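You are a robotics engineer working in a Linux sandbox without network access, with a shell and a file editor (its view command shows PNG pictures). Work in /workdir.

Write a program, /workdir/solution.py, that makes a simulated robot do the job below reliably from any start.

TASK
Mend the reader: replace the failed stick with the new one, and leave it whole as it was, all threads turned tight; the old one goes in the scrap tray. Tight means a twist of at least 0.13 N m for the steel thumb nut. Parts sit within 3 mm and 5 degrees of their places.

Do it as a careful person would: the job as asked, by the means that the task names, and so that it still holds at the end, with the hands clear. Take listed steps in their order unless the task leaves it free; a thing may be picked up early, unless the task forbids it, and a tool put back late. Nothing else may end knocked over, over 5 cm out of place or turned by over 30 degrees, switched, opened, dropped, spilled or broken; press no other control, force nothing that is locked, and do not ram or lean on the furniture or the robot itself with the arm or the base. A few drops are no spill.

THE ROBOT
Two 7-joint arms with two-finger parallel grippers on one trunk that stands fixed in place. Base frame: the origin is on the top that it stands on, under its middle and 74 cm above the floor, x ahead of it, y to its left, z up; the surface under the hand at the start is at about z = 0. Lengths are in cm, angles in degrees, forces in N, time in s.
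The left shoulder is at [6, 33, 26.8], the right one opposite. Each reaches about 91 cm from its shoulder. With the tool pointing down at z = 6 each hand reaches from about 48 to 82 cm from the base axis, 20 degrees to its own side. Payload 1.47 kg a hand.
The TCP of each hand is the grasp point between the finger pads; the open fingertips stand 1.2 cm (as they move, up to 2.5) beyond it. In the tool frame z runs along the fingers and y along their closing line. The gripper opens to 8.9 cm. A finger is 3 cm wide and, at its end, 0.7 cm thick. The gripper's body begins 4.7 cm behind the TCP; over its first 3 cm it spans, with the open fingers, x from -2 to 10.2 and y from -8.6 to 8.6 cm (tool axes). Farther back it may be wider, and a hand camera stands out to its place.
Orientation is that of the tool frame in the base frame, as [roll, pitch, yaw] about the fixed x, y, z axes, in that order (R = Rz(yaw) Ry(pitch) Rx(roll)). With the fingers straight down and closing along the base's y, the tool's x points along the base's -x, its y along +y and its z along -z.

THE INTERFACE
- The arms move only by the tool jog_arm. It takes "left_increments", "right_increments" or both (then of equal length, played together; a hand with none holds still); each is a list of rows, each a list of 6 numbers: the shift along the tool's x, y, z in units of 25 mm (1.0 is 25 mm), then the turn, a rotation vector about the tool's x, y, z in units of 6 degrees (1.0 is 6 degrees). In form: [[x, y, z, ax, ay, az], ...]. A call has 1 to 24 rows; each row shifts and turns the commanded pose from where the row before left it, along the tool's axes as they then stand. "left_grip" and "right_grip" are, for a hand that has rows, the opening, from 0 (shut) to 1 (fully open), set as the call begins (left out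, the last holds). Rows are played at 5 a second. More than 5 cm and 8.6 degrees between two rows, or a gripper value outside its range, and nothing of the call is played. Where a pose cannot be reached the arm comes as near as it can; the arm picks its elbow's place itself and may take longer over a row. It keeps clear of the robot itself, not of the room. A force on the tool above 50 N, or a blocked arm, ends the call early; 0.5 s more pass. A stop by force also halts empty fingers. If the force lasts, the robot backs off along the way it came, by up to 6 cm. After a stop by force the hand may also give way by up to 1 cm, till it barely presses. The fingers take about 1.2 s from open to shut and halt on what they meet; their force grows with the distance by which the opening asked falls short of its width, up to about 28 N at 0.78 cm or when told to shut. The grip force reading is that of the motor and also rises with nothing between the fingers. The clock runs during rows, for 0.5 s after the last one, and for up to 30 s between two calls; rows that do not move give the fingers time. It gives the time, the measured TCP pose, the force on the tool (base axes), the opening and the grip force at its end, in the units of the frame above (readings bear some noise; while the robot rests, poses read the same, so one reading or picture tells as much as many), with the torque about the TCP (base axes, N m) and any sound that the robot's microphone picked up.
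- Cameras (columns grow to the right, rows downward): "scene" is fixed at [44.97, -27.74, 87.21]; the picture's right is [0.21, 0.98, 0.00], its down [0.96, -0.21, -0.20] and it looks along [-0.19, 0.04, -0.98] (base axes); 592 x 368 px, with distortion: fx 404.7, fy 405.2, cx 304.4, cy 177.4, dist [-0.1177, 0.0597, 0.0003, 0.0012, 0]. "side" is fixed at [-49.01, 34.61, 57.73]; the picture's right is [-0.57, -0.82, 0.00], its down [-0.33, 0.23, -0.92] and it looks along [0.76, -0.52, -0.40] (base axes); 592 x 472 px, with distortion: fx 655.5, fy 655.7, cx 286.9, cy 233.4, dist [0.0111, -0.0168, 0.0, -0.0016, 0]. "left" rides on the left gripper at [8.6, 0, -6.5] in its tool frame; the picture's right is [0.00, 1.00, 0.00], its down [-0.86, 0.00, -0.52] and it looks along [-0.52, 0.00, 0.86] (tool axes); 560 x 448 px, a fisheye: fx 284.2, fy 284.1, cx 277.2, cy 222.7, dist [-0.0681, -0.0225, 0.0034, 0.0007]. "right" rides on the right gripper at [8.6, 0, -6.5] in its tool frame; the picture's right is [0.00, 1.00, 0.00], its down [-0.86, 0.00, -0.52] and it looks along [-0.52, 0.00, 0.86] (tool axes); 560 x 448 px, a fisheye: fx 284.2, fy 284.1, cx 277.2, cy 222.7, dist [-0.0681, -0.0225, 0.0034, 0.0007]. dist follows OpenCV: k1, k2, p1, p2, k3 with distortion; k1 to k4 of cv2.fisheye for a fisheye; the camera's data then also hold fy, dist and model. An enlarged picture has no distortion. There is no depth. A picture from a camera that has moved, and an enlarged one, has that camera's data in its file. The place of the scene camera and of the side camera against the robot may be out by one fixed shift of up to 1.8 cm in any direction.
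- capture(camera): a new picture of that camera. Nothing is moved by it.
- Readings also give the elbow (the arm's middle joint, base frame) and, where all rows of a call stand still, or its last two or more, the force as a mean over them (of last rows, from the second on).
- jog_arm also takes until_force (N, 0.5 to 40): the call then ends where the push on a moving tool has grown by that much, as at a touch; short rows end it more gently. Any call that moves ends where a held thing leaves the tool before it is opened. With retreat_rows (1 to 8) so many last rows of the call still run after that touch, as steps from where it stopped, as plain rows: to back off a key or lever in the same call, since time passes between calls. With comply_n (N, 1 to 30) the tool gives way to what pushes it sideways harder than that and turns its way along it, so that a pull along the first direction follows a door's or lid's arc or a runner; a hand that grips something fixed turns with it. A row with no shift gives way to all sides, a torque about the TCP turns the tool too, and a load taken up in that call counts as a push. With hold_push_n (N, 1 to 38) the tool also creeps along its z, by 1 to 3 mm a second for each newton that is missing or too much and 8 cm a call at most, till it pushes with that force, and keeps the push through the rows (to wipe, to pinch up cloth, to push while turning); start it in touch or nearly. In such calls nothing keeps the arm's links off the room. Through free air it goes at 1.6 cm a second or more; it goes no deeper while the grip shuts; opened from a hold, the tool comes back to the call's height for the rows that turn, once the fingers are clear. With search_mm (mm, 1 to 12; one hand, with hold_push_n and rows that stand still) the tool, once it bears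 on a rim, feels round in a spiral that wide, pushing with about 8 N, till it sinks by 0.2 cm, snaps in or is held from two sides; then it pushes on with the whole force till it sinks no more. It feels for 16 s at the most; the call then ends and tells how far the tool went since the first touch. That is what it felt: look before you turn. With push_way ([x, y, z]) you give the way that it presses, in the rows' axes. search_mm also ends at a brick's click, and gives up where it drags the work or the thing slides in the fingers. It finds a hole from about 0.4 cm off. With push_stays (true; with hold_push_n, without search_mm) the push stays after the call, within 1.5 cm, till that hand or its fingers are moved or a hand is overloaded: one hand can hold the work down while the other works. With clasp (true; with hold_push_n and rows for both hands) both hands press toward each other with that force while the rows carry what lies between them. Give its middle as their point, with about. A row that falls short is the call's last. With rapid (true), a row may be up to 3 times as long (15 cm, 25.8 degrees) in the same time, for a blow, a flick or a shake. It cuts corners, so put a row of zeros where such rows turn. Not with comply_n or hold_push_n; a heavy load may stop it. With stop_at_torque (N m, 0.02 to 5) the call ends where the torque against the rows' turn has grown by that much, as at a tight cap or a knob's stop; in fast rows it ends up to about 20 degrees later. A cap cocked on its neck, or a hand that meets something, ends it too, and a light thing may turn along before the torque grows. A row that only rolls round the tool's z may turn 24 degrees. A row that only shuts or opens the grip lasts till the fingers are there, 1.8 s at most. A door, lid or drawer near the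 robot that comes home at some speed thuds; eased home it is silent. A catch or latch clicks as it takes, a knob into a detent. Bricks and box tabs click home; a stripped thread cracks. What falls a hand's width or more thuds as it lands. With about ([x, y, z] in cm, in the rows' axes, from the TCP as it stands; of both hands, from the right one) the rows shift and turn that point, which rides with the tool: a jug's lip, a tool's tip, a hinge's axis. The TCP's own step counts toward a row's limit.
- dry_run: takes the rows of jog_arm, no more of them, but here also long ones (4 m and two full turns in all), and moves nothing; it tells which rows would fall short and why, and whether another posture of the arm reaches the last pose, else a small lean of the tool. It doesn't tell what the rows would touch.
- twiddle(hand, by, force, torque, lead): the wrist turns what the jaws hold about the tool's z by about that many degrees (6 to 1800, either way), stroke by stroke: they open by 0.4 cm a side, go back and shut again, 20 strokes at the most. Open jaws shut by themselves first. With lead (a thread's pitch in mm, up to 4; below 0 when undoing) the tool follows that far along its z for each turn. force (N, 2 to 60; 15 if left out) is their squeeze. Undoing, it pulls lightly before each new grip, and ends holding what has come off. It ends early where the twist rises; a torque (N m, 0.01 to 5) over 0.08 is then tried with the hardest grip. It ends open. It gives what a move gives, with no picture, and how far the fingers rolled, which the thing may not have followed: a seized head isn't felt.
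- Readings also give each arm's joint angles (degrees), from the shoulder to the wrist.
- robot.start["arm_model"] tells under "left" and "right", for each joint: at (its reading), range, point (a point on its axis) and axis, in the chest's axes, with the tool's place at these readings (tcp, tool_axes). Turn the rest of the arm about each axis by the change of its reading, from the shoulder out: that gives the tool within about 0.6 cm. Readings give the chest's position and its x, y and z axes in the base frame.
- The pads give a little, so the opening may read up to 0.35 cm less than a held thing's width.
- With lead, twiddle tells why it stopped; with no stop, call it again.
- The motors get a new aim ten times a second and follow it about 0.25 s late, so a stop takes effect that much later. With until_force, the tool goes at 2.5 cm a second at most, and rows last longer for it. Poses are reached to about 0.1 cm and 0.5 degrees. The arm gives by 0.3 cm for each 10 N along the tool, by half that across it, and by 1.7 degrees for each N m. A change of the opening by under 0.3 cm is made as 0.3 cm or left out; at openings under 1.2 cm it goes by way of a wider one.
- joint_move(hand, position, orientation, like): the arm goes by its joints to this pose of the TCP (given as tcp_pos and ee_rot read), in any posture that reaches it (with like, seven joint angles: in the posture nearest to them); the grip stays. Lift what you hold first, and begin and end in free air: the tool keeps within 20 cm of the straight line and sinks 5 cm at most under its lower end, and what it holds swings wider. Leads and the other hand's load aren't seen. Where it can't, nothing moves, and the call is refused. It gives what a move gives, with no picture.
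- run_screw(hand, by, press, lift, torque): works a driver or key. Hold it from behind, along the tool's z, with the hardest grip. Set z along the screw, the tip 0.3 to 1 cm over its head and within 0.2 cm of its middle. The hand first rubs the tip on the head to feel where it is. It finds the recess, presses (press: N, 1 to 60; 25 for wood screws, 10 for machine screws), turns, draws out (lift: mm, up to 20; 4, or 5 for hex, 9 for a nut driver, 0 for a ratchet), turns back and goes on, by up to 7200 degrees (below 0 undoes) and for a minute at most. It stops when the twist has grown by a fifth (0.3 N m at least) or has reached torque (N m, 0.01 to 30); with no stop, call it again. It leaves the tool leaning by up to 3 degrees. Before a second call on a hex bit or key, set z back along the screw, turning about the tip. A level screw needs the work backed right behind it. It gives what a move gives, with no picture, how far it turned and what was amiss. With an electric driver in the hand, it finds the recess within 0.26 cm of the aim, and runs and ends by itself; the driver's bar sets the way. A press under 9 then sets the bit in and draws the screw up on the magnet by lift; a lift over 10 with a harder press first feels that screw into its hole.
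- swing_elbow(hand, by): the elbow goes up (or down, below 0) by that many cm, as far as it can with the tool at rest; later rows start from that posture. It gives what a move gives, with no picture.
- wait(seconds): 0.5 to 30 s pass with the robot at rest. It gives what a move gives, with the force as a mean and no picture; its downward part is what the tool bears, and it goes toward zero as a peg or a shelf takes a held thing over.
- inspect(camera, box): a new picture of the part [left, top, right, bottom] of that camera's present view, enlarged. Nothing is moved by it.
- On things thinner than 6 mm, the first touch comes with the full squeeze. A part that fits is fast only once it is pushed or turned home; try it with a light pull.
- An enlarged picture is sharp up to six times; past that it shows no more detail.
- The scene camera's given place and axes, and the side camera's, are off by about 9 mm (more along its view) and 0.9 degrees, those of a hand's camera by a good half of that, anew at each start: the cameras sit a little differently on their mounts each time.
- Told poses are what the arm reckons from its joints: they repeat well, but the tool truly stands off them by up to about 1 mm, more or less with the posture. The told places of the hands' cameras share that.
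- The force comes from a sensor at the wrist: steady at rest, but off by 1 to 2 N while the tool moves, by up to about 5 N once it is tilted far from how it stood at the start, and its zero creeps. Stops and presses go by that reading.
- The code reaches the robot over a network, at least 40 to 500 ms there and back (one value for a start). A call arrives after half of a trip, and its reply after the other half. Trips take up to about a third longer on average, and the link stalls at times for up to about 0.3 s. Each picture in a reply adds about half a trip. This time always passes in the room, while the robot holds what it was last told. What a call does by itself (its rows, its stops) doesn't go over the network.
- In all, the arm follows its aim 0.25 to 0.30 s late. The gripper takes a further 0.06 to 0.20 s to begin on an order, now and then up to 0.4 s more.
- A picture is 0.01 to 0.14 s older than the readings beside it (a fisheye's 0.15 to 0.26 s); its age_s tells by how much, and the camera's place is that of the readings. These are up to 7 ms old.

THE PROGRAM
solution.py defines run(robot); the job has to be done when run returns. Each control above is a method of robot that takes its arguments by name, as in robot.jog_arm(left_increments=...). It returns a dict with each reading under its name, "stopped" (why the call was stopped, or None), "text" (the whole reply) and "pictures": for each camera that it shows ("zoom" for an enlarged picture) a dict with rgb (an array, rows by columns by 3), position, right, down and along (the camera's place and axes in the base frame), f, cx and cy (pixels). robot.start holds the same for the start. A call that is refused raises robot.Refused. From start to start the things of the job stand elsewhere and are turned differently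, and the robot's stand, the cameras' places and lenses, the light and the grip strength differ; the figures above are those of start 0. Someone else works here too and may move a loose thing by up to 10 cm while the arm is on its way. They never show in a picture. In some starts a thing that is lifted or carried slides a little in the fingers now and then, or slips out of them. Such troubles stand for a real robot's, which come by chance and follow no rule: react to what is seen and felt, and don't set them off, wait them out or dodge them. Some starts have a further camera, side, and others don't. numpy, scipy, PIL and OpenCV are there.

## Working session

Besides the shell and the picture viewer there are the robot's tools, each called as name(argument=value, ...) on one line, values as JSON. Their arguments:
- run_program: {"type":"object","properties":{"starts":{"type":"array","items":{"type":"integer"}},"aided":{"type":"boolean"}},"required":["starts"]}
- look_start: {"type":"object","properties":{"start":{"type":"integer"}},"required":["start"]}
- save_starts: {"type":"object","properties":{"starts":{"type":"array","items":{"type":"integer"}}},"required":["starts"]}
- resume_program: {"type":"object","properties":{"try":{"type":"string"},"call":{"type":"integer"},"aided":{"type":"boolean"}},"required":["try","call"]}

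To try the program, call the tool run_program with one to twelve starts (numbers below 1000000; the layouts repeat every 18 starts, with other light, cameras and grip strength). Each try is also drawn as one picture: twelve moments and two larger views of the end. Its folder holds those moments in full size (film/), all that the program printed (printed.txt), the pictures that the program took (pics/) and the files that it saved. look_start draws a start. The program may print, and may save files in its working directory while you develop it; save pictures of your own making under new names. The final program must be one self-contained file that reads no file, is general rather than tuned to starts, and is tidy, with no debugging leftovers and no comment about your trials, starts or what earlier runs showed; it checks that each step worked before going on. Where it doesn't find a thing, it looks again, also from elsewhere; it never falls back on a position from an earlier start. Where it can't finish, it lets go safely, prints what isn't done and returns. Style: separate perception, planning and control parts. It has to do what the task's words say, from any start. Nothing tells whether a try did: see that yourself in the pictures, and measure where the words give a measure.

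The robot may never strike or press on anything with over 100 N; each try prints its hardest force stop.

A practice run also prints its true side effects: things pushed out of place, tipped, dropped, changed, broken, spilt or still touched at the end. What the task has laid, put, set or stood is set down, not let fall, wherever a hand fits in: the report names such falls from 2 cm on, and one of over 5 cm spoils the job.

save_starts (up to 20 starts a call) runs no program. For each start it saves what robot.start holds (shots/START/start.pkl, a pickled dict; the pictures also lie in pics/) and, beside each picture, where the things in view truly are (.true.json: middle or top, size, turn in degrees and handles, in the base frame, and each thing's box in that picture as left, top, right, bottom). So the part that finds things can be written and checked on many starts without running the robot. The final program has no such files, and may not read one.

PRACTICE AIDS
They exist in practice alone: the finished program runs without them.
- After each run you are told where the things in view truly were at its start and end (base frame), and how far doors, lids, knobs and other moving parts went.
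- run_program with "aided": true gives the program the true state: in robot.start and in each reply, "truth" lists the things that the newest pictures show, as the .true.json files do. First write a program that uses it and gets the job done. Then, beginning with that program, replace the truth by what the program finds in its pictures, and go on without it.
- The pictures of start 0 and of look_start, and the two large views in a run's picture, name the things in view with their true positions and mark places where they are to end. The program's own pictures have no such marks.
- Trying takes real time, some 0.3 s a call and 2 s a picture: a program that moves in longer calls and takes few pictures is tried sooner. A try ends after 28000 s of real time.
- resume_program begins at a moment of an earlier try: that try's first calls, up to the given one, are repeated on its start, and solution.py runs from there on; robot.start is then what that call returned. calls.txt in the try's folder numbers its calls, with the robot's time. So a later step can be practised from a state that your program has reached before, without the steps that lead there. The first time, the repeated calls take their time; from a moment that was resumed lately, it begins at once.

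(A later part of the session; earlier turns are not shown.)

```bash
cd /workdir && wc -l src/*.py && ls runs | tail -15 && cat src/33_planner.py
```

```text
   176 src/00_head.py
   275 src/10_parts.py
   250 src/20_vision.py
   243 src/25_search.py
   135 src/27_world.py
    99 src/30_arms.py
   266 src/33_planner.py
   197 src/36_grasps.py
   276 src/40_arm.py
   224 src/43_scout.py
   296 src/46_handler.py
   404 src/50_job.py
  2841 total
050_start159
050_start160
050_start161
051_start133
051_start144
051_start146
051_start162
051_start163
051_start165
051_start166
051_start171
051_start172
051_start174
051_start175
051_start177


def sweeps(shoulder, starts, goals, count):
    """Paths from starts to goals that arc about the shoulder: (2, n, count, 4, 4).

    The first set spins the tool the shorter way against the arm, the second the other way.
    """
    def polar(poses):
        x, y = (poses[:, :2, 3] - shoulder[:2]).T
        return np.c_[np.hypot(x, y), np.degrees(np.arctan2(y, x)), poses[:, 2, 3]]

    def heading(poses):
        return np.degrees(np.arctan2(poses[:, 1, 0], poses[:, 0, 0]))

    def about_z(angles):
        return Rotation.from_rotvec(np.outer(np.radians(angles), [0, 0, 1]))

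    first, change = polar(starts), polar(goals) - polar(starts)
    short = wrap(heading(goals) - heading(starts) - change[:, 1])
    begin, end = Rotation.from_matrix(starts[:, :3, :3]), Rotation.from_matrix(goals[:, :3, :3])
    lean = ((about_z(change[:, 1] + short) * begin).inv() * end).as_rotvec()
    paths = np.tile(np.eye(4), (2, len(starts), count, 1, 1))
    for k, share in enumerate(np.linspace(0, 1, count)):
        radius, bearing, z = (first + share * change).T
        paths[:, :, k, :3, 3] = np.c_[shoulder[0] + radius * np.cos(np.radians(bearing)),
                                      shoulder[1] + radius * np.sin(np.radians(bearing)), z]
        for way, spin in enumerate((short, short - np.where(short > 0, 360, -360))):
            rotation = about_z(share * (change[:, 1] + spin)) * begin * Rotation.from_rotvec(share * lean)
            paths[way, :, k, :3, :3] = rotation.as_matrix()
    return paths


def lifted(poses, height):
    """The poses, raised to this height where they are lower."""
    poses = np.array(poses)
    poses[..., 2, 3] = np.maximum(poses[..., 2, 3], height)
    return poses


def hand_gap(first, first_opening, second, second_opening):
    """The least distance between two hands, near enough."""
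    def one_way(pose, opening, other, other_opening):
        points = carry(inverse(other) @ pose, hand_points(opening))
        return min(Solid.box(*box).distance(points).min() for box in hand_boxes(other_opening))

    return min(one_way(first, first_opening, second, second_opening),
               one_way(second, second_opening, first, first_opening))


class Planner:
    """Chooses hands, postures and paths.  A cost under 2 is easy, one over 10 is not to be tried."""

    JUMP, IMPOSSIBLE = 3.0, 25.0    # the costs of a move by joints, and beyond which nothing is tried
    SAFE_HEIGHT = 34.0              # over everything on the table
    STRAY_HEIGHT = 2.4              # of a loose thing that may have been moved unseen
    SHYNESS = 2.0                   # the robot keeps an arm so far from the other one

    def __init__(self, arms, world, floor):
        self.arms, self.world, self.floor = arms, world, floor
        self.random = np.random.default_rng(0)
        self.ground = self.wide_ground = None
        self.refresh()
        self.resting = {hand: arms[hand].chain.body(self.postures(hand, [self.rest_pose(hand)], MAST)[0][0])
                        for hand in HANDS}

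    def refresh(self):
        terrain = self.floor.terrain(self.world)
        self.ground, self.wide_ground = self.floor.grid.grown(terrain, 0.8), self.floor.grid.grown(terrain, 4)

    def rest_pose(self, hand):
        """Behind the shoulder, and so far out that the elbow leans away from the table."""
        chain = self.arms[hand].chain
        return shift(*chain.shoulder[:2], self.SAFE_HEIGHT) @ turn(z=-150 * chain.side) @ shift(52) @ pointing_down(0)

    def obstacles(self, hand, other_at_rest=True):
        other = self.arms[other_hand(hand)]
        body = self.resting[other.name] if other_at_rest else other.chain.body(other.joints)
        return np.vstack([MAST, body[:-len(HAND)] + [0, 0, 0, self.SHYNESS], body[-len(HAND):]])

    def load_spheres(self, hand, tools):
        """Spheres along what the hand carries, for each tool pose."""
        middles = [carry(self.world.offset(name), (share * SHAPES[name].radius, 0, 1))
                   for name in self.world.riders(hand) for share in (-0.8, -0.4, 0.4, 0.8)]
        middles = np.einsum("nij,pj->npi", tools[:, :3, :3], np.reshape(middles, (-1, 3))) + tools[:, None, :3, 3]
        return np.insert(middles, 3, 2.2, 2)

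    def cost(self, hand, joints, obstacles, swing=0.0):
        """How awkward each posture is; swing is the roll that the wrist must have to spare."""
        chain, grid = self.arms[hand].chain, self.floor.grid
        tools, points, axes = chain.forward(joints)
        room = np.minimum(joints - chain.low, chain.high - joints)
        room[:, 6] -= swing
        rates = chain.jacobian(tools, points, axes)
        agility = np.sqrt(np.abs(np.linalg.eigvalsh(rates @ rates.transpose(0, 2, 1))[:, 0]))
        spheres = chain.spheres(tools, points, axes)
        trunk, moving = np.split(spheres, [len(COLUMN + UPPER_ARM)], 1)
        limb = moving[:, :-len(HAND)]
        body = np.einsum("nij,pj->npi", tools[:, :3, :3], HAND_BODY) + tools[:, None, :3, 3]
        over_ground = np.minimum((limb[..., 2] - limb[..., 3] - grid.read(self.wide_ground, limb)).min(1),
                                 (body[..., 2] - grid.read(self.ground, body)).min(1))
        dead_ends = sum(ramp(np.linalg.norm((tools - pose)[:, :3] * [5, 0, 10, 1], axis=(1, 2)), 5, 0)
                        for pose in self.arms[hand].dead_ends)
        spheres = np.concatenate([spheres, self.load_spheres(hand, tools)], 1)
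        gap = np.minimum(gaps(spheres[:, len(COLUMN):], obstacles),
                         gaps(spheres[:, len(COLUMN + UPPER_ARM + FOREARM):], trunk) - 1)
        return (2 * tightness(room, 20, 3).sum(1) + 10 * tightness(room, 4, 0).sum(1) + 10 * dead_ends
                + 2 * tightness(agility, 0.25, 0.08) + 2 * tightness(joints[:, 3], 72, 45)
                + 4 * tightness(gap, 4, 0) + 20 * ramp(gap, -0.5, -2.5)
                + 3 * tightness(over_ground, 2, -1)
                + 0.4 * (joints[:, 2] / 90) ** 2 + 6 * ramp(np.abs(joints[:, 2]), 90, 130)
                + 5 * ramp(np.abs(joints[:, 4]), 70, 120) + 4 * ramp(joints[:, 5], 18, -6))   # the wrist would flip

    def postures(self, hand, goals, obstacles, swing=0.0, count=20):
        """The best posture for each goal, and its cost."""
        chain, goals = self.arms[hand].chain, np.array(goals)
        seeds = chain.seeds(goals, count, self.random).reshape(-1, 7)
        joints, misses = chain.solve(seeds, np.repeat(goals, count, 0), 14, free=True)
        costs = (self.cost(hand, joints, obstacles, swing) + 100 * ramp(misses, 0.2, 1)).reshape(-1, count)
        best = costs.argmin(1)
        return joints.reshape(-1, count, 7)[np.arange(len(goals)), best], costs.min(1)

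    def ease_of(self, tools):
        """The cost of each tool pose for the hand that reaches it better."""
        self.refresh()
        return np.min([self.postures(hand, tools, self.obstacles(hand))[1] for hand in HANDS], 0)

    def follow(self, hand, joints, paths, obstacles, swing=0.0):
        """The cost of following each path (n, count, 4, 4) from each posture, and the postures at the end."""
        chain, worst = self.arms[hand].chain, np.zeros(len(joints))
        begin = self.cost(hand, joints, obstacles)
        for k in range(paths.shape[1]):
            joints, misses = chain.solve(joints, paths[:, k], 3)
            on_the_way = 0.6 * (self.cost(hand, joints, obstacles) - begin) + 100 * ramp(misses, 0.5, 1.5)
            worst = np.maximum(worst, on_the_way)
        return np.maximum(worst, self.cost(hand, joints, obstacles, swing)), joints

    def onward(self, hand, joints, starts, goals, swing=0.0):
        """The cost of going on from each start, in that posture, to its goal, over the low things."""
        paths = sweeps(self.arms[hand].chain.shoulder, lifted(starts, 10), lifted(goals, 10), 10)
        paths = np.concatenate([paths, np.broadcast_to(goals[:, None], (2, len(goals), 1, 4, 4))], 2)
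        costs, _ = self.follow(hand, np.tile(joints, (2, 1)), np.concatenate(paths), self.obstacles(hand), swing)
        return costs.reshape(2, -1).min(0)

    def choose_visit(self, tools, hands=HANDS, swing=0.0, goals=None, goal_swing=0.0, extra=0.0):
        """The hand and the index of the best of these tool poses.

        goals: for each tool pose, the tool poses one of which has to be reached next, with their costs.
        """
        self.refresh()
        tools, choices = np.array(tools), []
        for hand in hands:
            arm = self.arms[hand]
            joints, costs = self.postures(hand, tools, self.obstacles(hand), swing)
            costs = costs + extra + 0.6 * ramp(np.abs(joints - arm.joints).max(1), 30, 180)
            costs += 0.8 * (arm.at_rest and not self.arms[other_hand(hand)].at_rest)
            for rank, index in enumerate(np.argsort(costs)[:18]):
                if rank >= 6 and min(choices)[0] < self.IMPOSSIBLE:
                    break
                later = 0.0
                if goals is not None and costs[index] < self.IMPOSSIBLE:
                    later = self.goal_costs(hand, joints[index], tools[index], *goals(index), goal_swing).min()
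                choices.append((costs[index] + later, hand, index))
        cost, hand, index = min(choices)
        if cost > self.IMPOSSIBLE:
            raise Unreachable("no hand reaches there")
        return hand, index

    def goal_costs(self, hand, joints, start, goals, extra, swing):
        count = len(goals)
        costs = self.onward(hand, np.tile(joints, (count, 1)), np.tile(start, (count, 1, 1)), goals, swing)
        if costs.min() > 2 * self.JUMP:
            costs = np.minimum(costs, self.postures(hand, goals, self.obstacles(hand), swing)[1] + 2 * self.JUMP)
        return costs + extra

    def choose_goal(self, hand, goals, extra=0.0, swing=0.0):
        """The index of the tool pose that this hand goes on to best."""
        self.refresh()
        arm = self.arms[hand]
        costs = self.goal_costs(hand, arm.joints, arm.pose, np.array(goals), extra, swing)
        if costs.min() > self.IMPOSSIBLE:
            raise Unreachable(f"the {hand} hand doesn't reach there")
        return costs.argmin()

    def choose_pair(self, holds, works):
        """The holding hand and the indices of the best pair among two lists of (pose, opening, cost)."""
        self.refresh()
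        postures = {}
        for hand in HANDS:
            chain, fixed = self.arms[hand].chain, self.obstacles(hand)[:len(MAST) + len(COLUMN) + 1]
            for role, options in (("hold", holds), ("work", works)):
                joints, costs = self.postures(hand, [option[0] for option in options], fixed)
                postures[hand, role] = chain.spheres(*chain.forward(joints)), costs + [o[2] for o in options]
        ranked = []
        for hand in HANDS:
            (first, first_costs), (second, second_costs) = postures[hand, "hold"], postures[other_hand(hand), "work"]
            limb = -len(HAND)
            room = np.minimum(gaps(first[:, None, :limb], second[None]), gaps(first[:, None], second[None, :, :limb]))
            costs = first_costs[:, None] + second_costs[None] + 4 * tightness(room - self.SHYNESS, 3, -1)
            ranked += [(cost, hand, *pair) for pair, cost in np.ndenumerate(costs)]
        best = (self.IMPOSSIBLE,)
        for cost, hand, hold, work in sorted(ranked):
            if cost >= best[0]:
                break
            gap = hand_gap(*holds[hold][:2], *works[work][:2])
            best = min(best, (cost + 6 * tightness(gap, 1.8, 0.7), hand, hold, work))
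        if len(best) == 1:
            raise Failure("the hands can't work there together")
        return best[1:]

    def calibration_poses(self, hand, reader):
        """Five tool poses over the reader, spread in roll and place, that the hand reaches with ease."""
        self.refresh()
        outward = place_of(reader)[:2] - self.arms[hand].chain.shoulder[:2]
        reach = np.linalg.norm(outward)
        middle = place_of(reader)[:2] + outward / reach * np.clip(np.clip(reach, 34, 60) - reach, -8, 8)
        pattern = [shift(y=y) @ pointing_down(roll) for roll, y in ((-60, 0), (-10, 6), (0, 0), (10, -6), (60, 0))]
        bearing = np.degrees(np.arctan2(outward[1], outward[0]))
        sets = np.array([[flat(*middle, 14, bearing + azimuth) @ pose for pose in pattern] for azimuth in (0, -45, 45)])
        costs = self.postures(hand, np.concatenate(sets), self.obstacles(hand))[1].reshape(len(sets), -1)
        return sets[(costs.max(1) + [0, 0.5, 0.5]).argmin()]

    def clear_height(self, hand, path):
        """The tool height at which the hand and its load pass over all things along the path."""
        points = [hand_points(self.arms[hand].opening)]
        for name in self.world.riders(hand):
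            points.append(carry(self.world.offset(name), np.vstack([SHAPES[name].points, SHAPES[name].corners()])))
        points = np.einsum("nij,pj->npi", path[:, :3, :3], np.vstack(points))
        ground = np.maximum(self.floor.grid.read(self.ground, points + path[:, None, :3, 3]), self.STRAY_HEIGHT)
        return (ground - points[..., 2]).max() + 1.0

    def cleared(self, hand, pose):
        """A tool pose, raised as far as the things under it need."""
        return lifted(pose, self.clear_height(hand, pose[None]))

    def station(self, hand, pose):
        """An upright tool pose high over this one, at an easy distance from the shoulder."""
        shoulder = self.arms[hand].chain.shoulder[:2]
        outward = pose[:2, 3] - shoulder
        place = shoulder + unit(outward) * np.clip(np.linalg.norm(outward), 30, 48)
        return shift(*place, self.SAFE_HEIGHT) @ pointing_down(yaw_of(pose))

    def approach(self, hand, goal, swing=0.0):
        """The station over a goal, the posture there that leads to the goal's best, and the cost of that."""
        obstacles, station = self.obstacles(hand, other_at_rest=False), self.station(hand, goal)
        posture, cost = self.postures(hand, [goal], obstacles, swing, count=60)
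        way_up = sweeps(self.arms[hand].chain.shoulder, goal[None], station[None], 16)[0]
        return station, self.follow(hand, posture, way_up, obstacles)[1][0], cost[0]

    def route(self, hand, goal, then, swing=0.0):
        """The best path to the goal after which the pose `then` can follow, and its cost."""
        self.refresh()
        arm, shoulder = self.arms[hand], self.arms[hand].chain.shoulder
        arcs = []
        for way, direct in enumerate(sweeps(shoulder, arm.pose[None], goal[None], 50)[:, 0]):
            least = self.clear_height(hand, direct)
            arcs += [sweeps(shoulder, lifted([arm.pose], height), lifted([goal], height), 37)[way, 0]
                     for height in (least, least + 10, self.SAFE_HEIGHT + 8)]
        paths = np.array([[*arc[::2], (arc[-1] + goal) / 2, goal, then] for arc in arcs])
        costs, _ = self.follow(hand, np.tile(arm.joints, (len(paths), 1)), paths,
                               self.obstacles(hand, other_at_rest=False), swing)
        costs += np.tile([0, 0.7, 1.4], 2) + np.repeat([0, 0.5], 3)
        arc = arcs[costs.argmin()]
        length, angle = np.sum([apart(*pair) for pair in zip(arc, arc[1:])], 0)
        rows = max(length / 3.2, angle / 7)
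        arc = arc[::next((skip for skip in (36, 18, 12, 9, 6, 4, 3, 2) if 36 / skip >= rows), 1)]
        return [arc[0], *arc, arc[-1], goal], costs.min() + 8 * ramp(length, 60, 100)
```

```bash
cd /workdir && cat src/40_arm.py
```

```text
# ======================================================================================
# Control
# ======================================================================================

STILL, UP = np.zeros(6), np.array([0.0, 0.0, 1.0])


class Arm:
    """One arm with its gripper and camera.

    pose is where the tool is read to be.  aim is where it was told to be, which is what rows start from;
    the two differ by the arm's give while it is strained by a push or pull.
    """

    ROW_UNITS, FULL_OPENING = np.array([2.5, 2.5, 2.5, 6, 6, 6]), 8.9
    GIVE = 0.045    # cm for each N

    def __init__(self, robot, name, world, arms):
        self.robot, self.name, self.world, self.arms = robot, name, world, arms
        self.chain = Chain(robot.start["arm_model"][name], robot.start["chest position"])
        self.camera = Camera(robot, name, doubt=3.0)
        self.at_rest = self.strained = self.bumped = False
        self.asked_opening = self.FULL_OPENING
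        self.dead_ends = []     # tool poses that it failed to get to
        self.read(robot.start)
        self.aim, self.free_force = self.pose, self.force
        self.mount = inverse(self.pose) @ self.camera.first.pose

    def read(self, reply):
        self.pose = shift(*reply[f"{self.name}_tcp_pos"])
        self.pose[:3, :3] = Rotation.from_euler("xyz", reply[f"{self.name}_ee_rot"], degrees=True).as_matrix()
        self.joints = np.array(reply[f"{self.name}_joint angles"])
        self.force, self.torque = np.array(reply[f"{self.name}_force"]), np.array(reply[f"{self.name}_wrist_torque"])
        self.opening = reply[f"{self.name}_grip_width"]
        self.heard = reply.get("heard")
        self.world.put(self.name, self.pose)

    @property
    def load(self):
        """The name of the part in the fingers, if any."""
        return next(iter(self.world.riders(self.name)), None)

    def call(self, control, **arguments):
        try:
            reply = getattr(self.robot, control)(**arguments)
        except self.robot.Refused as refusal:
            raise Failure(f"the robot refused a move ({refusal})") from refusal
        for arm in self.arms.values():
            arm.read(reply)
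            if reply["stopped"] and arm.strained:       # a stop gives both arms a new aim
                arm.aim = shift(*-self.GIVE * arm.push) @ arm.pose
        return reply["stopped"]

    def jog(self, steps, opening=None, **options):
        """Plays steps along the tool's axes; gives the reason if they were cut short."""
        options[f"{self.name}_increments"] = (np.array(steps) / self.ROW_UNITS).tolist()
        if opening is not None:
            self.asked_opening = opening
            options[f"{self.name}_grip"] = float(np.clip(opening / self.FULL_OPENING, 0, 1))
        stopped = self.call("jog_arm", **options)
        self.track(functools.reduce(nudge, steps, self.aim), stopped)
        return stopped

    def track(self, aim, stopped):
        """Notes the aim after a move.  The tool stands a little off it by chance, so readings count in part."""
        if self.strained:
            self.aim = self.aim if stopped else aim
        elif not stopped and self.is_at(aim, 0.16, 0.8):
            self.aim = nudge(aim, 0.3 * between(aim, self.pose))
        else:
            self.aim = self.pose
        self.feel_load(stopped)

    def feel_load(self, stopped):
        """Raises Dropped if the fingers have closed where the load was."""
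        name = self.load
        if name and stopped:
            self.call("wait", seconds=0.6)
        if name and abs(self.opening - GRASPS[name].width) > 0.4:
            self.world.put(name, levelled(self.world.pose(name)))
            self.strained = False
            self.grip(GRASPS[name].opening)
            raise Dropped(f"the {name} slipped out of the fingers")

    def grip(self, opening):
        self.jog([STILL], opening)

    def glide(self, poses, pace=3.5, opening=None, **options):
        """Goes straight through the poses at so many cm a row; a pose given twice is a short halt."""
        steps, here = [], self.aim
        for pose in poses:
            distance, angle = apart(here, pose)
            count = int(max(distance / pace, angle / 7.5)) + 1
            way, rotation = (place_of(pose) - place_of(here)) / count, between(here, pose)[3:] / count
            for _ in range(count):
                steps.append(np.r_[way @ here[:3, :3], rotation])
                here = nudge(here, steps[-1])
        steps.append(STILL)
        for first in range(0, len(steps), 24):
            goal = functools.reduce(nudge, steps[first:first + 24], self.aim)
            stopped = self.jog(steps[first:first + 24], opening, **options)
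            if stopped or not self.is_at(goal, 1.5, 5):
                return stopped
        return None

    def is_at(self, pose, distance=0.6, angle=2.5):
        return bool(np.all(np.less(apart(self.pose, pose), (distance, angle))))

    def move(self, *poses, pace=3.5):
        """Goes through free air."""
        stopped = self.glide(poses, pace)
        if stopped:
            raise Failure(f"the {self.name} arm was stopped ({stopped})")
        if not self.is_at(poses[-1], 1.5, 5):
            self.dead_ends.append(poses[-1])
            raise Unreachable(f"the {self.name} arm falls short")

    def settle(self, pose):
        """Goes to a nearby pose and makes up for the small errors of the move."""
        for _ in range(3):
            if np.any(np.greater(apart(self.aim, pose), (0.035, 0.25))):
                self.move(pose, pace=1.5)

    def feel(self, pose, force, pace):
        """Goes toward a pose until it touches something; tells whether it did."""
        touched = self.glide([pose], pace, until_force=force) is not None
        if not touched and not self.is_at(pose, 0.25 + self.GIVE * force):
            self.dead_ends.append(pose)
        return touched

    def rise(self, height, pace=1.5):
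        self.move(raised(self.aim, height), pace=pace)

    @property
    def is_aloft(self):
        return self.pose[2, 3] > Planner.SAFE_HEIGHT - 2

    def jump(self, pose, posture):
        """Goes by the joints, which can change the arm's posture; tells whether the robot found a way."""
        if not self.is_aloft:   # such a move swings wide
            return False
        angles = Rotation.from_matrix(pose[:3, :3]).as_euler("xyz", degrees=True)
        try:
            stopped = self.call("joint_move", hand=self.name, position=place_of(pose).tolist(),
                                orientation=angles.tolist(), like=np.asarray(posture).tolist())
        except Failure:
            return False
        self.track(pose, stopped)
        return not stopped

    def step_along(self, way, length):
        return np.r_[length * way @ self.pose[:3, :3], 0, 0, 0]

    @property
    def push(self):
        """The force on the tool, less what was read when it was last known to be free."""
        return self.force - self.free_force

    def zero_force(self):
        self.free_force = self.force

    def urge(self, way, limit, travel):
        """Pushes or pulls bit by bit and gives way sideways; true once it clicks or has come so far with ease."""
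        start, bearing, self.strained = place_of(self.pose), self.push, True
        for _ in range(30):
            sideways = np.cross(way, np.cross(self.push - bearing, way))
            stopped = self.jog([self.step_along(way + sideways / 6, 0.07)] * 2 + [STILL])
            resistance = -self.push @ way
            if self.heard:
                return True
            if stopped or resistance > limit or (place_of(self.pose) - start) @ way > travel:
                return not stopped and resistance < 4
        return False

    def bear(self, force):
        """Leans on what it touches; true once the tool bears this force, or at a click."""
        start, self.strained = place_of(self.pose), True
        for _ in range(16):
            surplus = self.push - force
            if np.linalg.norm(surplus) < 2.5 or self.heard:
                return True
            step = self.step_along(unit(surplus), min(0.013 * np.linalg.norm(surplus), 0.14))
            if self.jog([step, step, STILL]) or np.linalg.norm(place_of(self.pose) - start) > 0.8:
                break
        return False

    def ease(self):
        """Takes the strain off the tool without moving it."""
        self.glide([self.pose], 0.3)
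        self.strained = False

    def wiggle(self):
        """Circles on what it touches, pressing lightly, so that a part finds its hole."""
        pressed, self.strained = raised(self.aim, -0.2), True
        rings = np.vstack([polygon(0, 0, radius, 8) for radius in (0.15, 0.26)])
        self.glide([pressed] + [shift(x, y) @ pressed for x, y in rings] + [pressed])
        self.ease()


class Mover:
    """Brings the hands from place to place."""

    def __init__(self, robot):
        self.world, self.floor = World(), Floor()
        self.arms = {}
        self.arms.update({hand: Arm(robot, hand, self.world, self.arms) for hand in HANDS})
        self.planner = Planner(self.arms, self.world, self.floor)

    def travel(self, arm, goal, then=None, swing=0.0):
        """Goes over all things to the goal, in a posture from which `then` can follow; true if it got there."""
        then = goal if then is None else then
        arm.at_rest = False
        for attempt in range(3):
            path, cost = self.planner.route(arm.name, goal, then, swing)
            station, posture, least = self.planner.approach(arm.name, then, swing)
            if attempt or cost > least + self.planner.JUMP * (2 if arm.load else 1):
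                self.regroup(arm, station, posture)
                path, _ = self.planner.route(arm.name, goal, then, swing)
            if self.follow(arm, path):
                return True
            if arm.bumped:
                break
        arm.dead_ends.append(then)
        return False

    @staticmethod
    def follow(arm, path):
        arm.bumped = not arm.is_at(path[-1], 0.15, 0.6) and bool(arm.glide(path, 2.2 if arm.load else 3.5))
        if arm.bumped:
            arm.dead_ends.append(arm.pose)
        return not arm.bumped and arm.is_at(path[-1])

    def climb(self, arm):
        """Goes up over all things, whichever way is easiest; tells whether it got there."""
        for _ in range(4):
            station = self.planner.station(arm.name, arm.pose)
            goals = [station, lifted(arm.pose, station[2, 3])] + [station @ turn(z=roll) for roll in (-45, 45, -90, 90)]
            routes = [self.planner.route(arm.name, goal, goal) for goal in goals]
            path, _ = routes[np.argmin([cost + 0.4 * k for k, (_, cost) in enumerate(routes)])]
            if self.follow(arm, path) or arm.is_aloft:
                return True
            arm.dead_ends.append(path[-1])
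        return False

    def regroup(self, arm, station, posture):
        """Goes up, and by the joints to a posture high over the table."""
        if self.climb(arm) and not arm.jump(station, posture):
            arm.jump(*self.planner.approach(arm.name, arm.pose)[:2])
            if not arm.jump(station, posture):
                self.follow(arm, self.planner.route(arm.name, station, station)[0])
                arm.jump(station, posture)

    def rest(self, arm):
        if not arm.at_rest and not self.travel(arm, self.planner.rest_pose(arm.name)):
            raise Failure(f"the {arm.name} arm finds no way back")
        arm.at_rest = True

    def clear_view(self):
        for arm in self.arms.values():
            self.rest(arm)

    def use(self, hand):
        """Gets the other arm out of the way."""
        self.rest(self.arms[other_hand(hand)])
        return self.arms[hand]

    def hover_over(self, place, height, azimuths=range(0, 360, 45)):
        """Brings an empty hand over a place, its camera toward one of the azimuths; gives its arm."""
        tools = [shift(*place[:2], height) @ pointing_down(azimuth) for azimuth in azimuths]
        for _ in range(3):
            hand, index = self.planner.choose_visit(tools, [hand for hand in HANDS if not self.arms[hand].load])
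            if self.travel(self.use(hand), self.planner.cleared(hand, tools[index])):
                return self.arms[hand]
        raise Unreachable("no hand finds a way there")
```

```bash
cd /workdir && cat src/46_handler.py
```

```text
class Handler(Scout):
    """Takes parts, carries them and sets them down."""

    HOVER = 4.5     # how far over its work a hand stops to look
    TRIES = ((0, 0), (0, 0.1), (0, -0.1), (0.12, 0), (-0.12, 0))

    def goals(self, places, grasp):
        """The tool poses that put a part, held like this, in each place, and their costs."""
        tools = np.array([self.world.at(place) for place in places]) @ grasp
        drops = [0.05 if place.parent else 1.15 for place in places]
        return tools, [place.cost for place in places] + table_costs(tools, drops)

    def ways_to_hold(self, name, places):
        """The grasps of a part where it is: (spin of the part, grasp, cost)."""
        world = self.world
        if name in self.fallen:
            options = fallen_grasps(name, world.pose(name), world.solids(without=[name]), self.planner.random)
            return [(spin, grasp, cost + self.goals(places, grasp)[1].min()) for spin, grasp, cost in options]
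        free_yaw = not SHAPES[name].repeat and world.root(name) != "reader"
        return [(turn(z=yaw), *grasp) for yaw in range(0, 360, 30 if free_yaw else 360) for grasp in grasps_of(name)]

    def reach_for(self, name, places=(), swing=0.0, place_swing=0.0):
        """Brings an open hand over a part and measures it; gives the arm and the grasp.

        places: where the part may have to go next.
        """
        world = self.world
        for _ in range(5):
            options = self.ways_to_hold(name, places)
            hand, index = self.planner.choose_visit(
                [world.pose(name) @ spin @ grasp for spin, grasp, _ in options], swing=swing,
                goals=(lambda k: self.goals(places, options[k][1])) if places else None, goal_swing=place_swing,
                extra=np.array([cost for _, _, cost in options]))
            spin, grasp, _ = options[index]
            world.put(name, world.offset(name) @ spin, world.parent(name))
            arm, tool = self.use(hand), world.pose(name) @ grasp
            arm.grip(GRASPS[name].opening)
            focus = world.pose(name) if world.root(name) == "reader" else None
            if self.travel(arm, raised(tool, self.HOVER), tool, swing) and self.locate(arm, name, focus):
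                return arm, grasp
        raise Unreachable(f"no hand gets over the {name}")

    def come_down(self, arm, tool, way=UP):
        """Brings the fingers round a part, from that side; tells whether they got there freely."""
        above = shift(*2.4 * unit(way - way @ tool[:3, 1] * tool[:3, 1])) @ tool
        if not arm.feel(above, 6, 0.5) and arm.is_at(above):
            arm.settle(above)
            arm.zero_force()
            if arm.is_at(tool, 0.12 if arm.feel(tool, 5, 0.4) else 0.25):
                return True
        arm.dead_ends.append(tool)
        return False

    def close_on(self, arm, grasp):
        """Shuts the fingers hard; tells whether they hold something of the grasp's width."""
        arm.grip(grasp.width - 1)
        return abs(arm.opening - grasp.width) < 0.25

    def attach(self, arm, name, tool):
        """Notes that the fingers shut on the part at this tool pose, which centred and squared it."""
        held = inverse(tool) @ self.world.pose(name)
        square = turn(y=np.degrees(np.arctan2(held[0, 2], held[2, 2]))) @ turn(z=0 if held[1, 1] > 0 else 180)
        self.world.put(name, shift(held[0, 3], 0, held[2, 3]) @ square, arm.name)

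    def release(self, arm, place):
        name, topples = arm.load, place.parent is None and lean_of(place.offset) < 45
        self.world.put(name, levelled(place.offset) if topples else place.offset, place.parent)
        self.fallen.pop(name, None)
        arm.grip(GRASPS[name].opening)
        arm.rise(self.HOVER)

    def lift(self, arm, name):
        """Lifts what the fingers have shut on; puts it back and tells so if the reader comes along."""
        tool, parent, offset = arm.pose, self.world.parent(name), self.world.offset(name)
        self.attach(arm, name, tool)
        arm.feel(raised(tool, 2.2), 9, 0.25)
        if arm.push[2] > -4:
            return True
        arm.feel(tool, 8, 0.3)
        self.world.put(name, offset, parent)
        return False

    def take(self, name, places, place_swing=0.0):
        """Picks a part up; gives the arm that has it."""
        catches = misses = 0
        for _ in range(4):
            arm, grasp = self.reach_for(name, places, place_swing=place_swing)
            is_down = self.come_down(arm, self.world.pose(name) @ grasp)
            gripped = is_down and self.close_on(arm, GRASPS[name])
            if gripped and self.lift(arm, name):
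                return arm
            arm.grip(GRASPS[name].opening)
            arm.rise(self.HOVER)
            catches, misses = catches + gripped, misses + (is_down and not gripped)
            if catches == 2:
                raise Failure(f"the {name} is caught")
            if misses == 2 and self.world.root(name) != "reader":
                raise Dropped(f"the fingers missed the {name}")
        raise Unreachable(f"the {name} could not be picked up")

    def carry_to(self, arm, places, swing=0.0):
        """Carries the load over one of its places, measures both and gives that place."""
        world, name = self.world, arm.load
        long_part = SHAPES[name].radius > 6
        for _ in range(5):
            tools, costs = self.goals(places, inverse(world.offset(name)))
            index = self.planner.choose_goal(arm.name, tools, costs, swing)
            place, hover = places[index], raised(tools[index], 3.0)
            if place.parent and long_part:      # it would hide its place
                offsets = np.array(list(itertools.product((0, -5, 5), (-7, 7))))
                sides = np.array([self.planner.cleared(arm.name, hover @ shift(*offset)) for offset in offsets])
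                hover = sides[self.planner.choose_goal(arm.name, sides, np.abs(offsets[:, 0]) / 3)]
            focus = world.at(place) if place.parent == "reader" and not long_part else None
            arrived = self.travel(arm, hover, tools[index], swing)
            if arrived and (place.parent is None or self.locate(arm, place.parent, focus)):
                self.check_load(arm)
                return place
        raise Unreachable(f"the hand does not get over the place for the {name}")

    def check_load(self, arm):
        """Measures how the load sits in the fingers, in which it may have slid or swung."""
        wider = [(STILL, (0.4, 0.08, 0.3, 0, 5, 0), 1.03), (STILL, (1.2, 0, 0.8, 0, 18, 0), 1.13)]
        if SHAPES[arm.load].repeat:     # its many like edges can lead one wide search astray
            wider += [((x, 0, 0, 0, pitch, 0), (0.4, 0.08, 0.4, 0, 6, 0), 1.13)
                      for x in (-0.5, 0.5) for pitch in (-14, 0, 14)]
        if not self.refit(arm, arm.load, (0.12, 0.06, 0.1, 0, 2, 0), *wider):
            self.shed(arm)

    def shed(self, arm):
        """Lowers a load, however it hangs in the fingers, until the bare table bears it, and lets it go."""
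        name, places = arm.load, self.parking.places(arm.load)
        tools, costs = self.goals(places, inverse(self.world.offset(name)))
        index = self.planner.choose_goal(arm.name, tools, costs)
        arm.rise(0.6 * SHAPES[name].radius)
        if not self.travel(arm, lifted(tools[index], arm.pose[2, 3]), tools[index]):
            raise Unreachable(f"the hand does not get over a place for the {name}")
        arm.feel(raised(tools[index], -0.8), 6, 0.3)
        self.release(arm, places[index])
        raise Dropped(f"the {name} had to be put down as it hung in the fingers")

    def tool_for(self, arm, pose):
        return pose @ inverse(self.world.offset(arm.load))

    def height_over(self, arm, pose):
        return self.world.pose(arm.load)[2, 3] - pose[2, 3]

    def set_down(self, arm, pose):
        """Lowers the load to this pose, or until the fingers touch just short of it; tells whether it went."""
        droop = -carry(self.tool_for(arm, pose), finger_points(arm.opening))[:, 2].min()
        pose = raised(pose, max(droop, 0))
        tool = self.tool_for(arm, pose)
        arm.settle(raised(tool, self.height_over(arm, pose)))
        touched = arm.feel(raised(tool, 0.5), 5, 0.4) or arm.feel(raised(tool, -0.8), 3.5, 0.1)
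        return touched and self.height_over(arm, pose) < 0.35 + 0.05 * SHAPES[arm.load].radius

    def thread_on(self, arm, pose, depth):
        """Starts the load on studs or in a hole that it meets so far above this pose."""
        for x, y in self.TRIES:
            tool = self.tool_for(arm, pose @ shift(x, y))
            arm.move(raised(tool, self.height_over(arm, pose)), raised(tool, depth + 0.35), pace=1.5)
            arm.settle(raised(tool, depth + 0.35))
            arm.zero_force()
            for wiggled in (False, True):
                if wiggled:
                    arm.wiggle()
                arm.feel(raised(arm.aim, depth - 0.5 - self.height_over(arm, pose)), 4.5, 0.09)
                if self.height_over(arm, pose) < depth - 0.3:
                    return True
            arm.rise(0.5)
        return False

    def slide_on(self, arm, pose, depth):
        """Starts the load like that and lowers it all the way; tells whether it is down."""
        if not self.thread_on(arm, pose, depth):
            return False
        arm.feel(raised(arm.aim, -self.height_over(arm, pose) - 0.1), 7, 0.12)
        return self.height_over(arm, pose) < 0.18

    def put_aside(self, arm, pose):
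        """Lowers the load to one of its refuges; tells whether it went."""
        if arm.load != "plug" or lean_of(pose) > 45:
            return self.set_down(arm, pose)
        self.slide_on(arm, pose, PIN_LENGTH)
        return self.height_over(arm, pose) < PIN_LENGTH - 0.3

    def refuges(self, name):
        """Where a part can wait.  The plug can't stand on its pin, so it is stood in the bore of a nut."""
        if name == "plug":
            places = [Place(nut, flat(0, 0, NUT_HEIGHT, yaw)) for nut in NUTS for yaw in range(0, 360, 45)]
        else:
            places = self.parking.places(name)
        if name not in self.fallen or SHAPES[name].repeat:
            return places
        if name in NUTS:    # let go aslant, it topples on its face; one held upside down is put down as it is
            leans = (-40, -20, 20, 40) + (180,) * (self.world.parent(name) in HANDS)
            places += [Place(None, place.offset @ aslant(name, lean), place.cost + abs(lean) / 20)
                       for place in places[:25] for lean in leans]
        return places + self.halfway_places(name)

    def halfway_places(self, name):
        """Where a round part that one grasp can't right is laid on its side, so that the next one can."""
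        spots = [place.offset for place in self.parking.places(name, 40)]
        costs = self.planner.ease_of([spot @ shift(-2, 0, 2.5) @ pointing_down(0, -45) for spot in spots])
        return [Place(None, spots[k] @ aslant(name, -lean) @ turn(z=spin), costs[k] / 2 + lean / 18)
                for k in np.argsort(costs)[:12] for lean in (90, 112) for spin in (0, 180)]

    def drag(self, name):
        """Draws a loose part that no hand can take out into the open, with shut fingers on its top."""
        world, planner, pose = self.world, self.planner, self.world.pose(name)
        top = [*carry(pose, (0, 0, SHAPES[name].face / 2))[:2], carry(pose, SHAPES[name].corners())[:, 2].max()]
        options = top_presses(top, (15, 30), world.solids(without=[name]))
        if not options:
            raise Failure(f"the fingers can't get at the {name} at all")
        tools, _, extra = map(np.array, zip(*options))
        shifts, costs = self.parking.drags(name)
        costs += np.min([planner.ease_of(shifts @ shift(*top[:2], 3) @ pointing_down(yaw_of(pose) + azimuth))
                         for azimuth in (0, 180)], 0)
        hand, index = planner.choose_visit(tools, goals=lambda k: (shifts @ tools[k], costs), extra=extra)
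        arm = self.use(hand)
        arm.grip(2.5)
        if self.travel(arm, raised(tools[index], self.HOVER), tools[index]) and self.locate(arm, name):
            tool = shift(*place_of(world.pose(name)) - place_of(pose)) @ tools[index]
            way = shifts[planner.choose_goal(hand, shifts @ tool, costs)]
            arm.grip(0)
            if not arm.feel(raised(tool, 0.8), 6, 0.5) and arm.feel(raised(tool, -0.5), 3, 0.1):
                arm.glide([way @ arm.aim], 0.4, hold_push_n=5, push_way=(-UP @ tool[:3, :3]).tolist())
                world.move(name, way @ world.pose(name))
            arm.rise(self.HOVER)
            arm.grip(GRASPS[name].opening)
            self.find_fallen(name)

    def move_part(self, name, places, lower, swing=0.0):
        """One try to put a part, which a hand may have already, in one of its places."""
        arm = self.arms.get(self.world.parent(name)) or self.take(name, places, swing)
        place = self.carry_to(arm, places, swing)
        if lower(arm, self.world.at(place)):
            self.release(arm, place)
            return self.confirm(arm, name)
        arm.rise(2.5)
        if place.parent is None:
            self.floor.block(carry(place.offset, SHAPES[name].corners()))
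        return False

    def transfer(self, name, places=None, lower=None, swing=0.0):
        """Puts a part in one of its places, or aside if none is given.

        A part that fell, that no hand brings there in one go or that won't go in twice is first put aside,
        and one that can't even be put aside is first shed or dragged.
        lower: brings an arm's load down to a pose and tells whether it went.
        """
        detour, stuck, misses = False, False, 0
        for _ in range(12):
            aside = places is None or detour or name in self.fallen
            try:
                if stuck:
                    stuck = detour = False
                    if self.world.parent(name) in HANDS:
                        self.shed(self.arms[self.world.parent(name)])
                    self.drag(name)
                elif aside:
                    detour = not self.move_part(name, self.refuges(name), self.put_aside)
                    if places is None and not detour:
                        return
                elif self.move_part(name, places, lower, swing):
                    return
                else:
                    misses += 1
                    detour = misses % 2 == 0
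            except Dropped as drop:
                print(f"Trouble: {drop}; looking for it.")
                self.find_fallen(name)
            except Unreachable as trouble:
                print(f"Trouble: {trouble}; trying another way.")
                detour, stuck = True, aside and self.world.parent(name) in (None, *HANDS)
        raise Failure(f"the {name} does not go into its place")

    def confirm(self, arm, name):
        """Looks whether a part that was let go stands in its place; if not, it counts as fallen."""
        world = self.world
        place = Place(world.parent(name), world.offset(name))
        if place.parent in ("reader", "tray"):
            self.locate(arm, name, world.pose(name) if place.parent == "reader" else None)
        limits = (0.35, 4) if place.parent == "reader" else (1.0, 8)
        spans = (0.5, 0.3, 0.2, 0, 2, 0) if "stick" in name else (0.5, 0.5, 0, 0, 0, 3 * bool(SHAPES[name].repeat))
        upright = lean_of(world.pose(name)) < 45
        if not (upright and self.refit(arm, name, spans) and near(name, world.at(place), world.pose(name), *limits)):
            self.find_fallen(name)
            if not (upright and near(name, world.at(place), world.pose(name), *limits)):
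                return False
            self.fallen.pop(name, None)
            world.put(name, inverse(world.at(Place(place.parent, UPRIGHT))) @ world.pose(name), place.parent)
        if place.parent and SHAPES[name].repeat < 360:      # it is centred by its bore or pin
            world.put(name, place.offset, place.parent)
        return True
```

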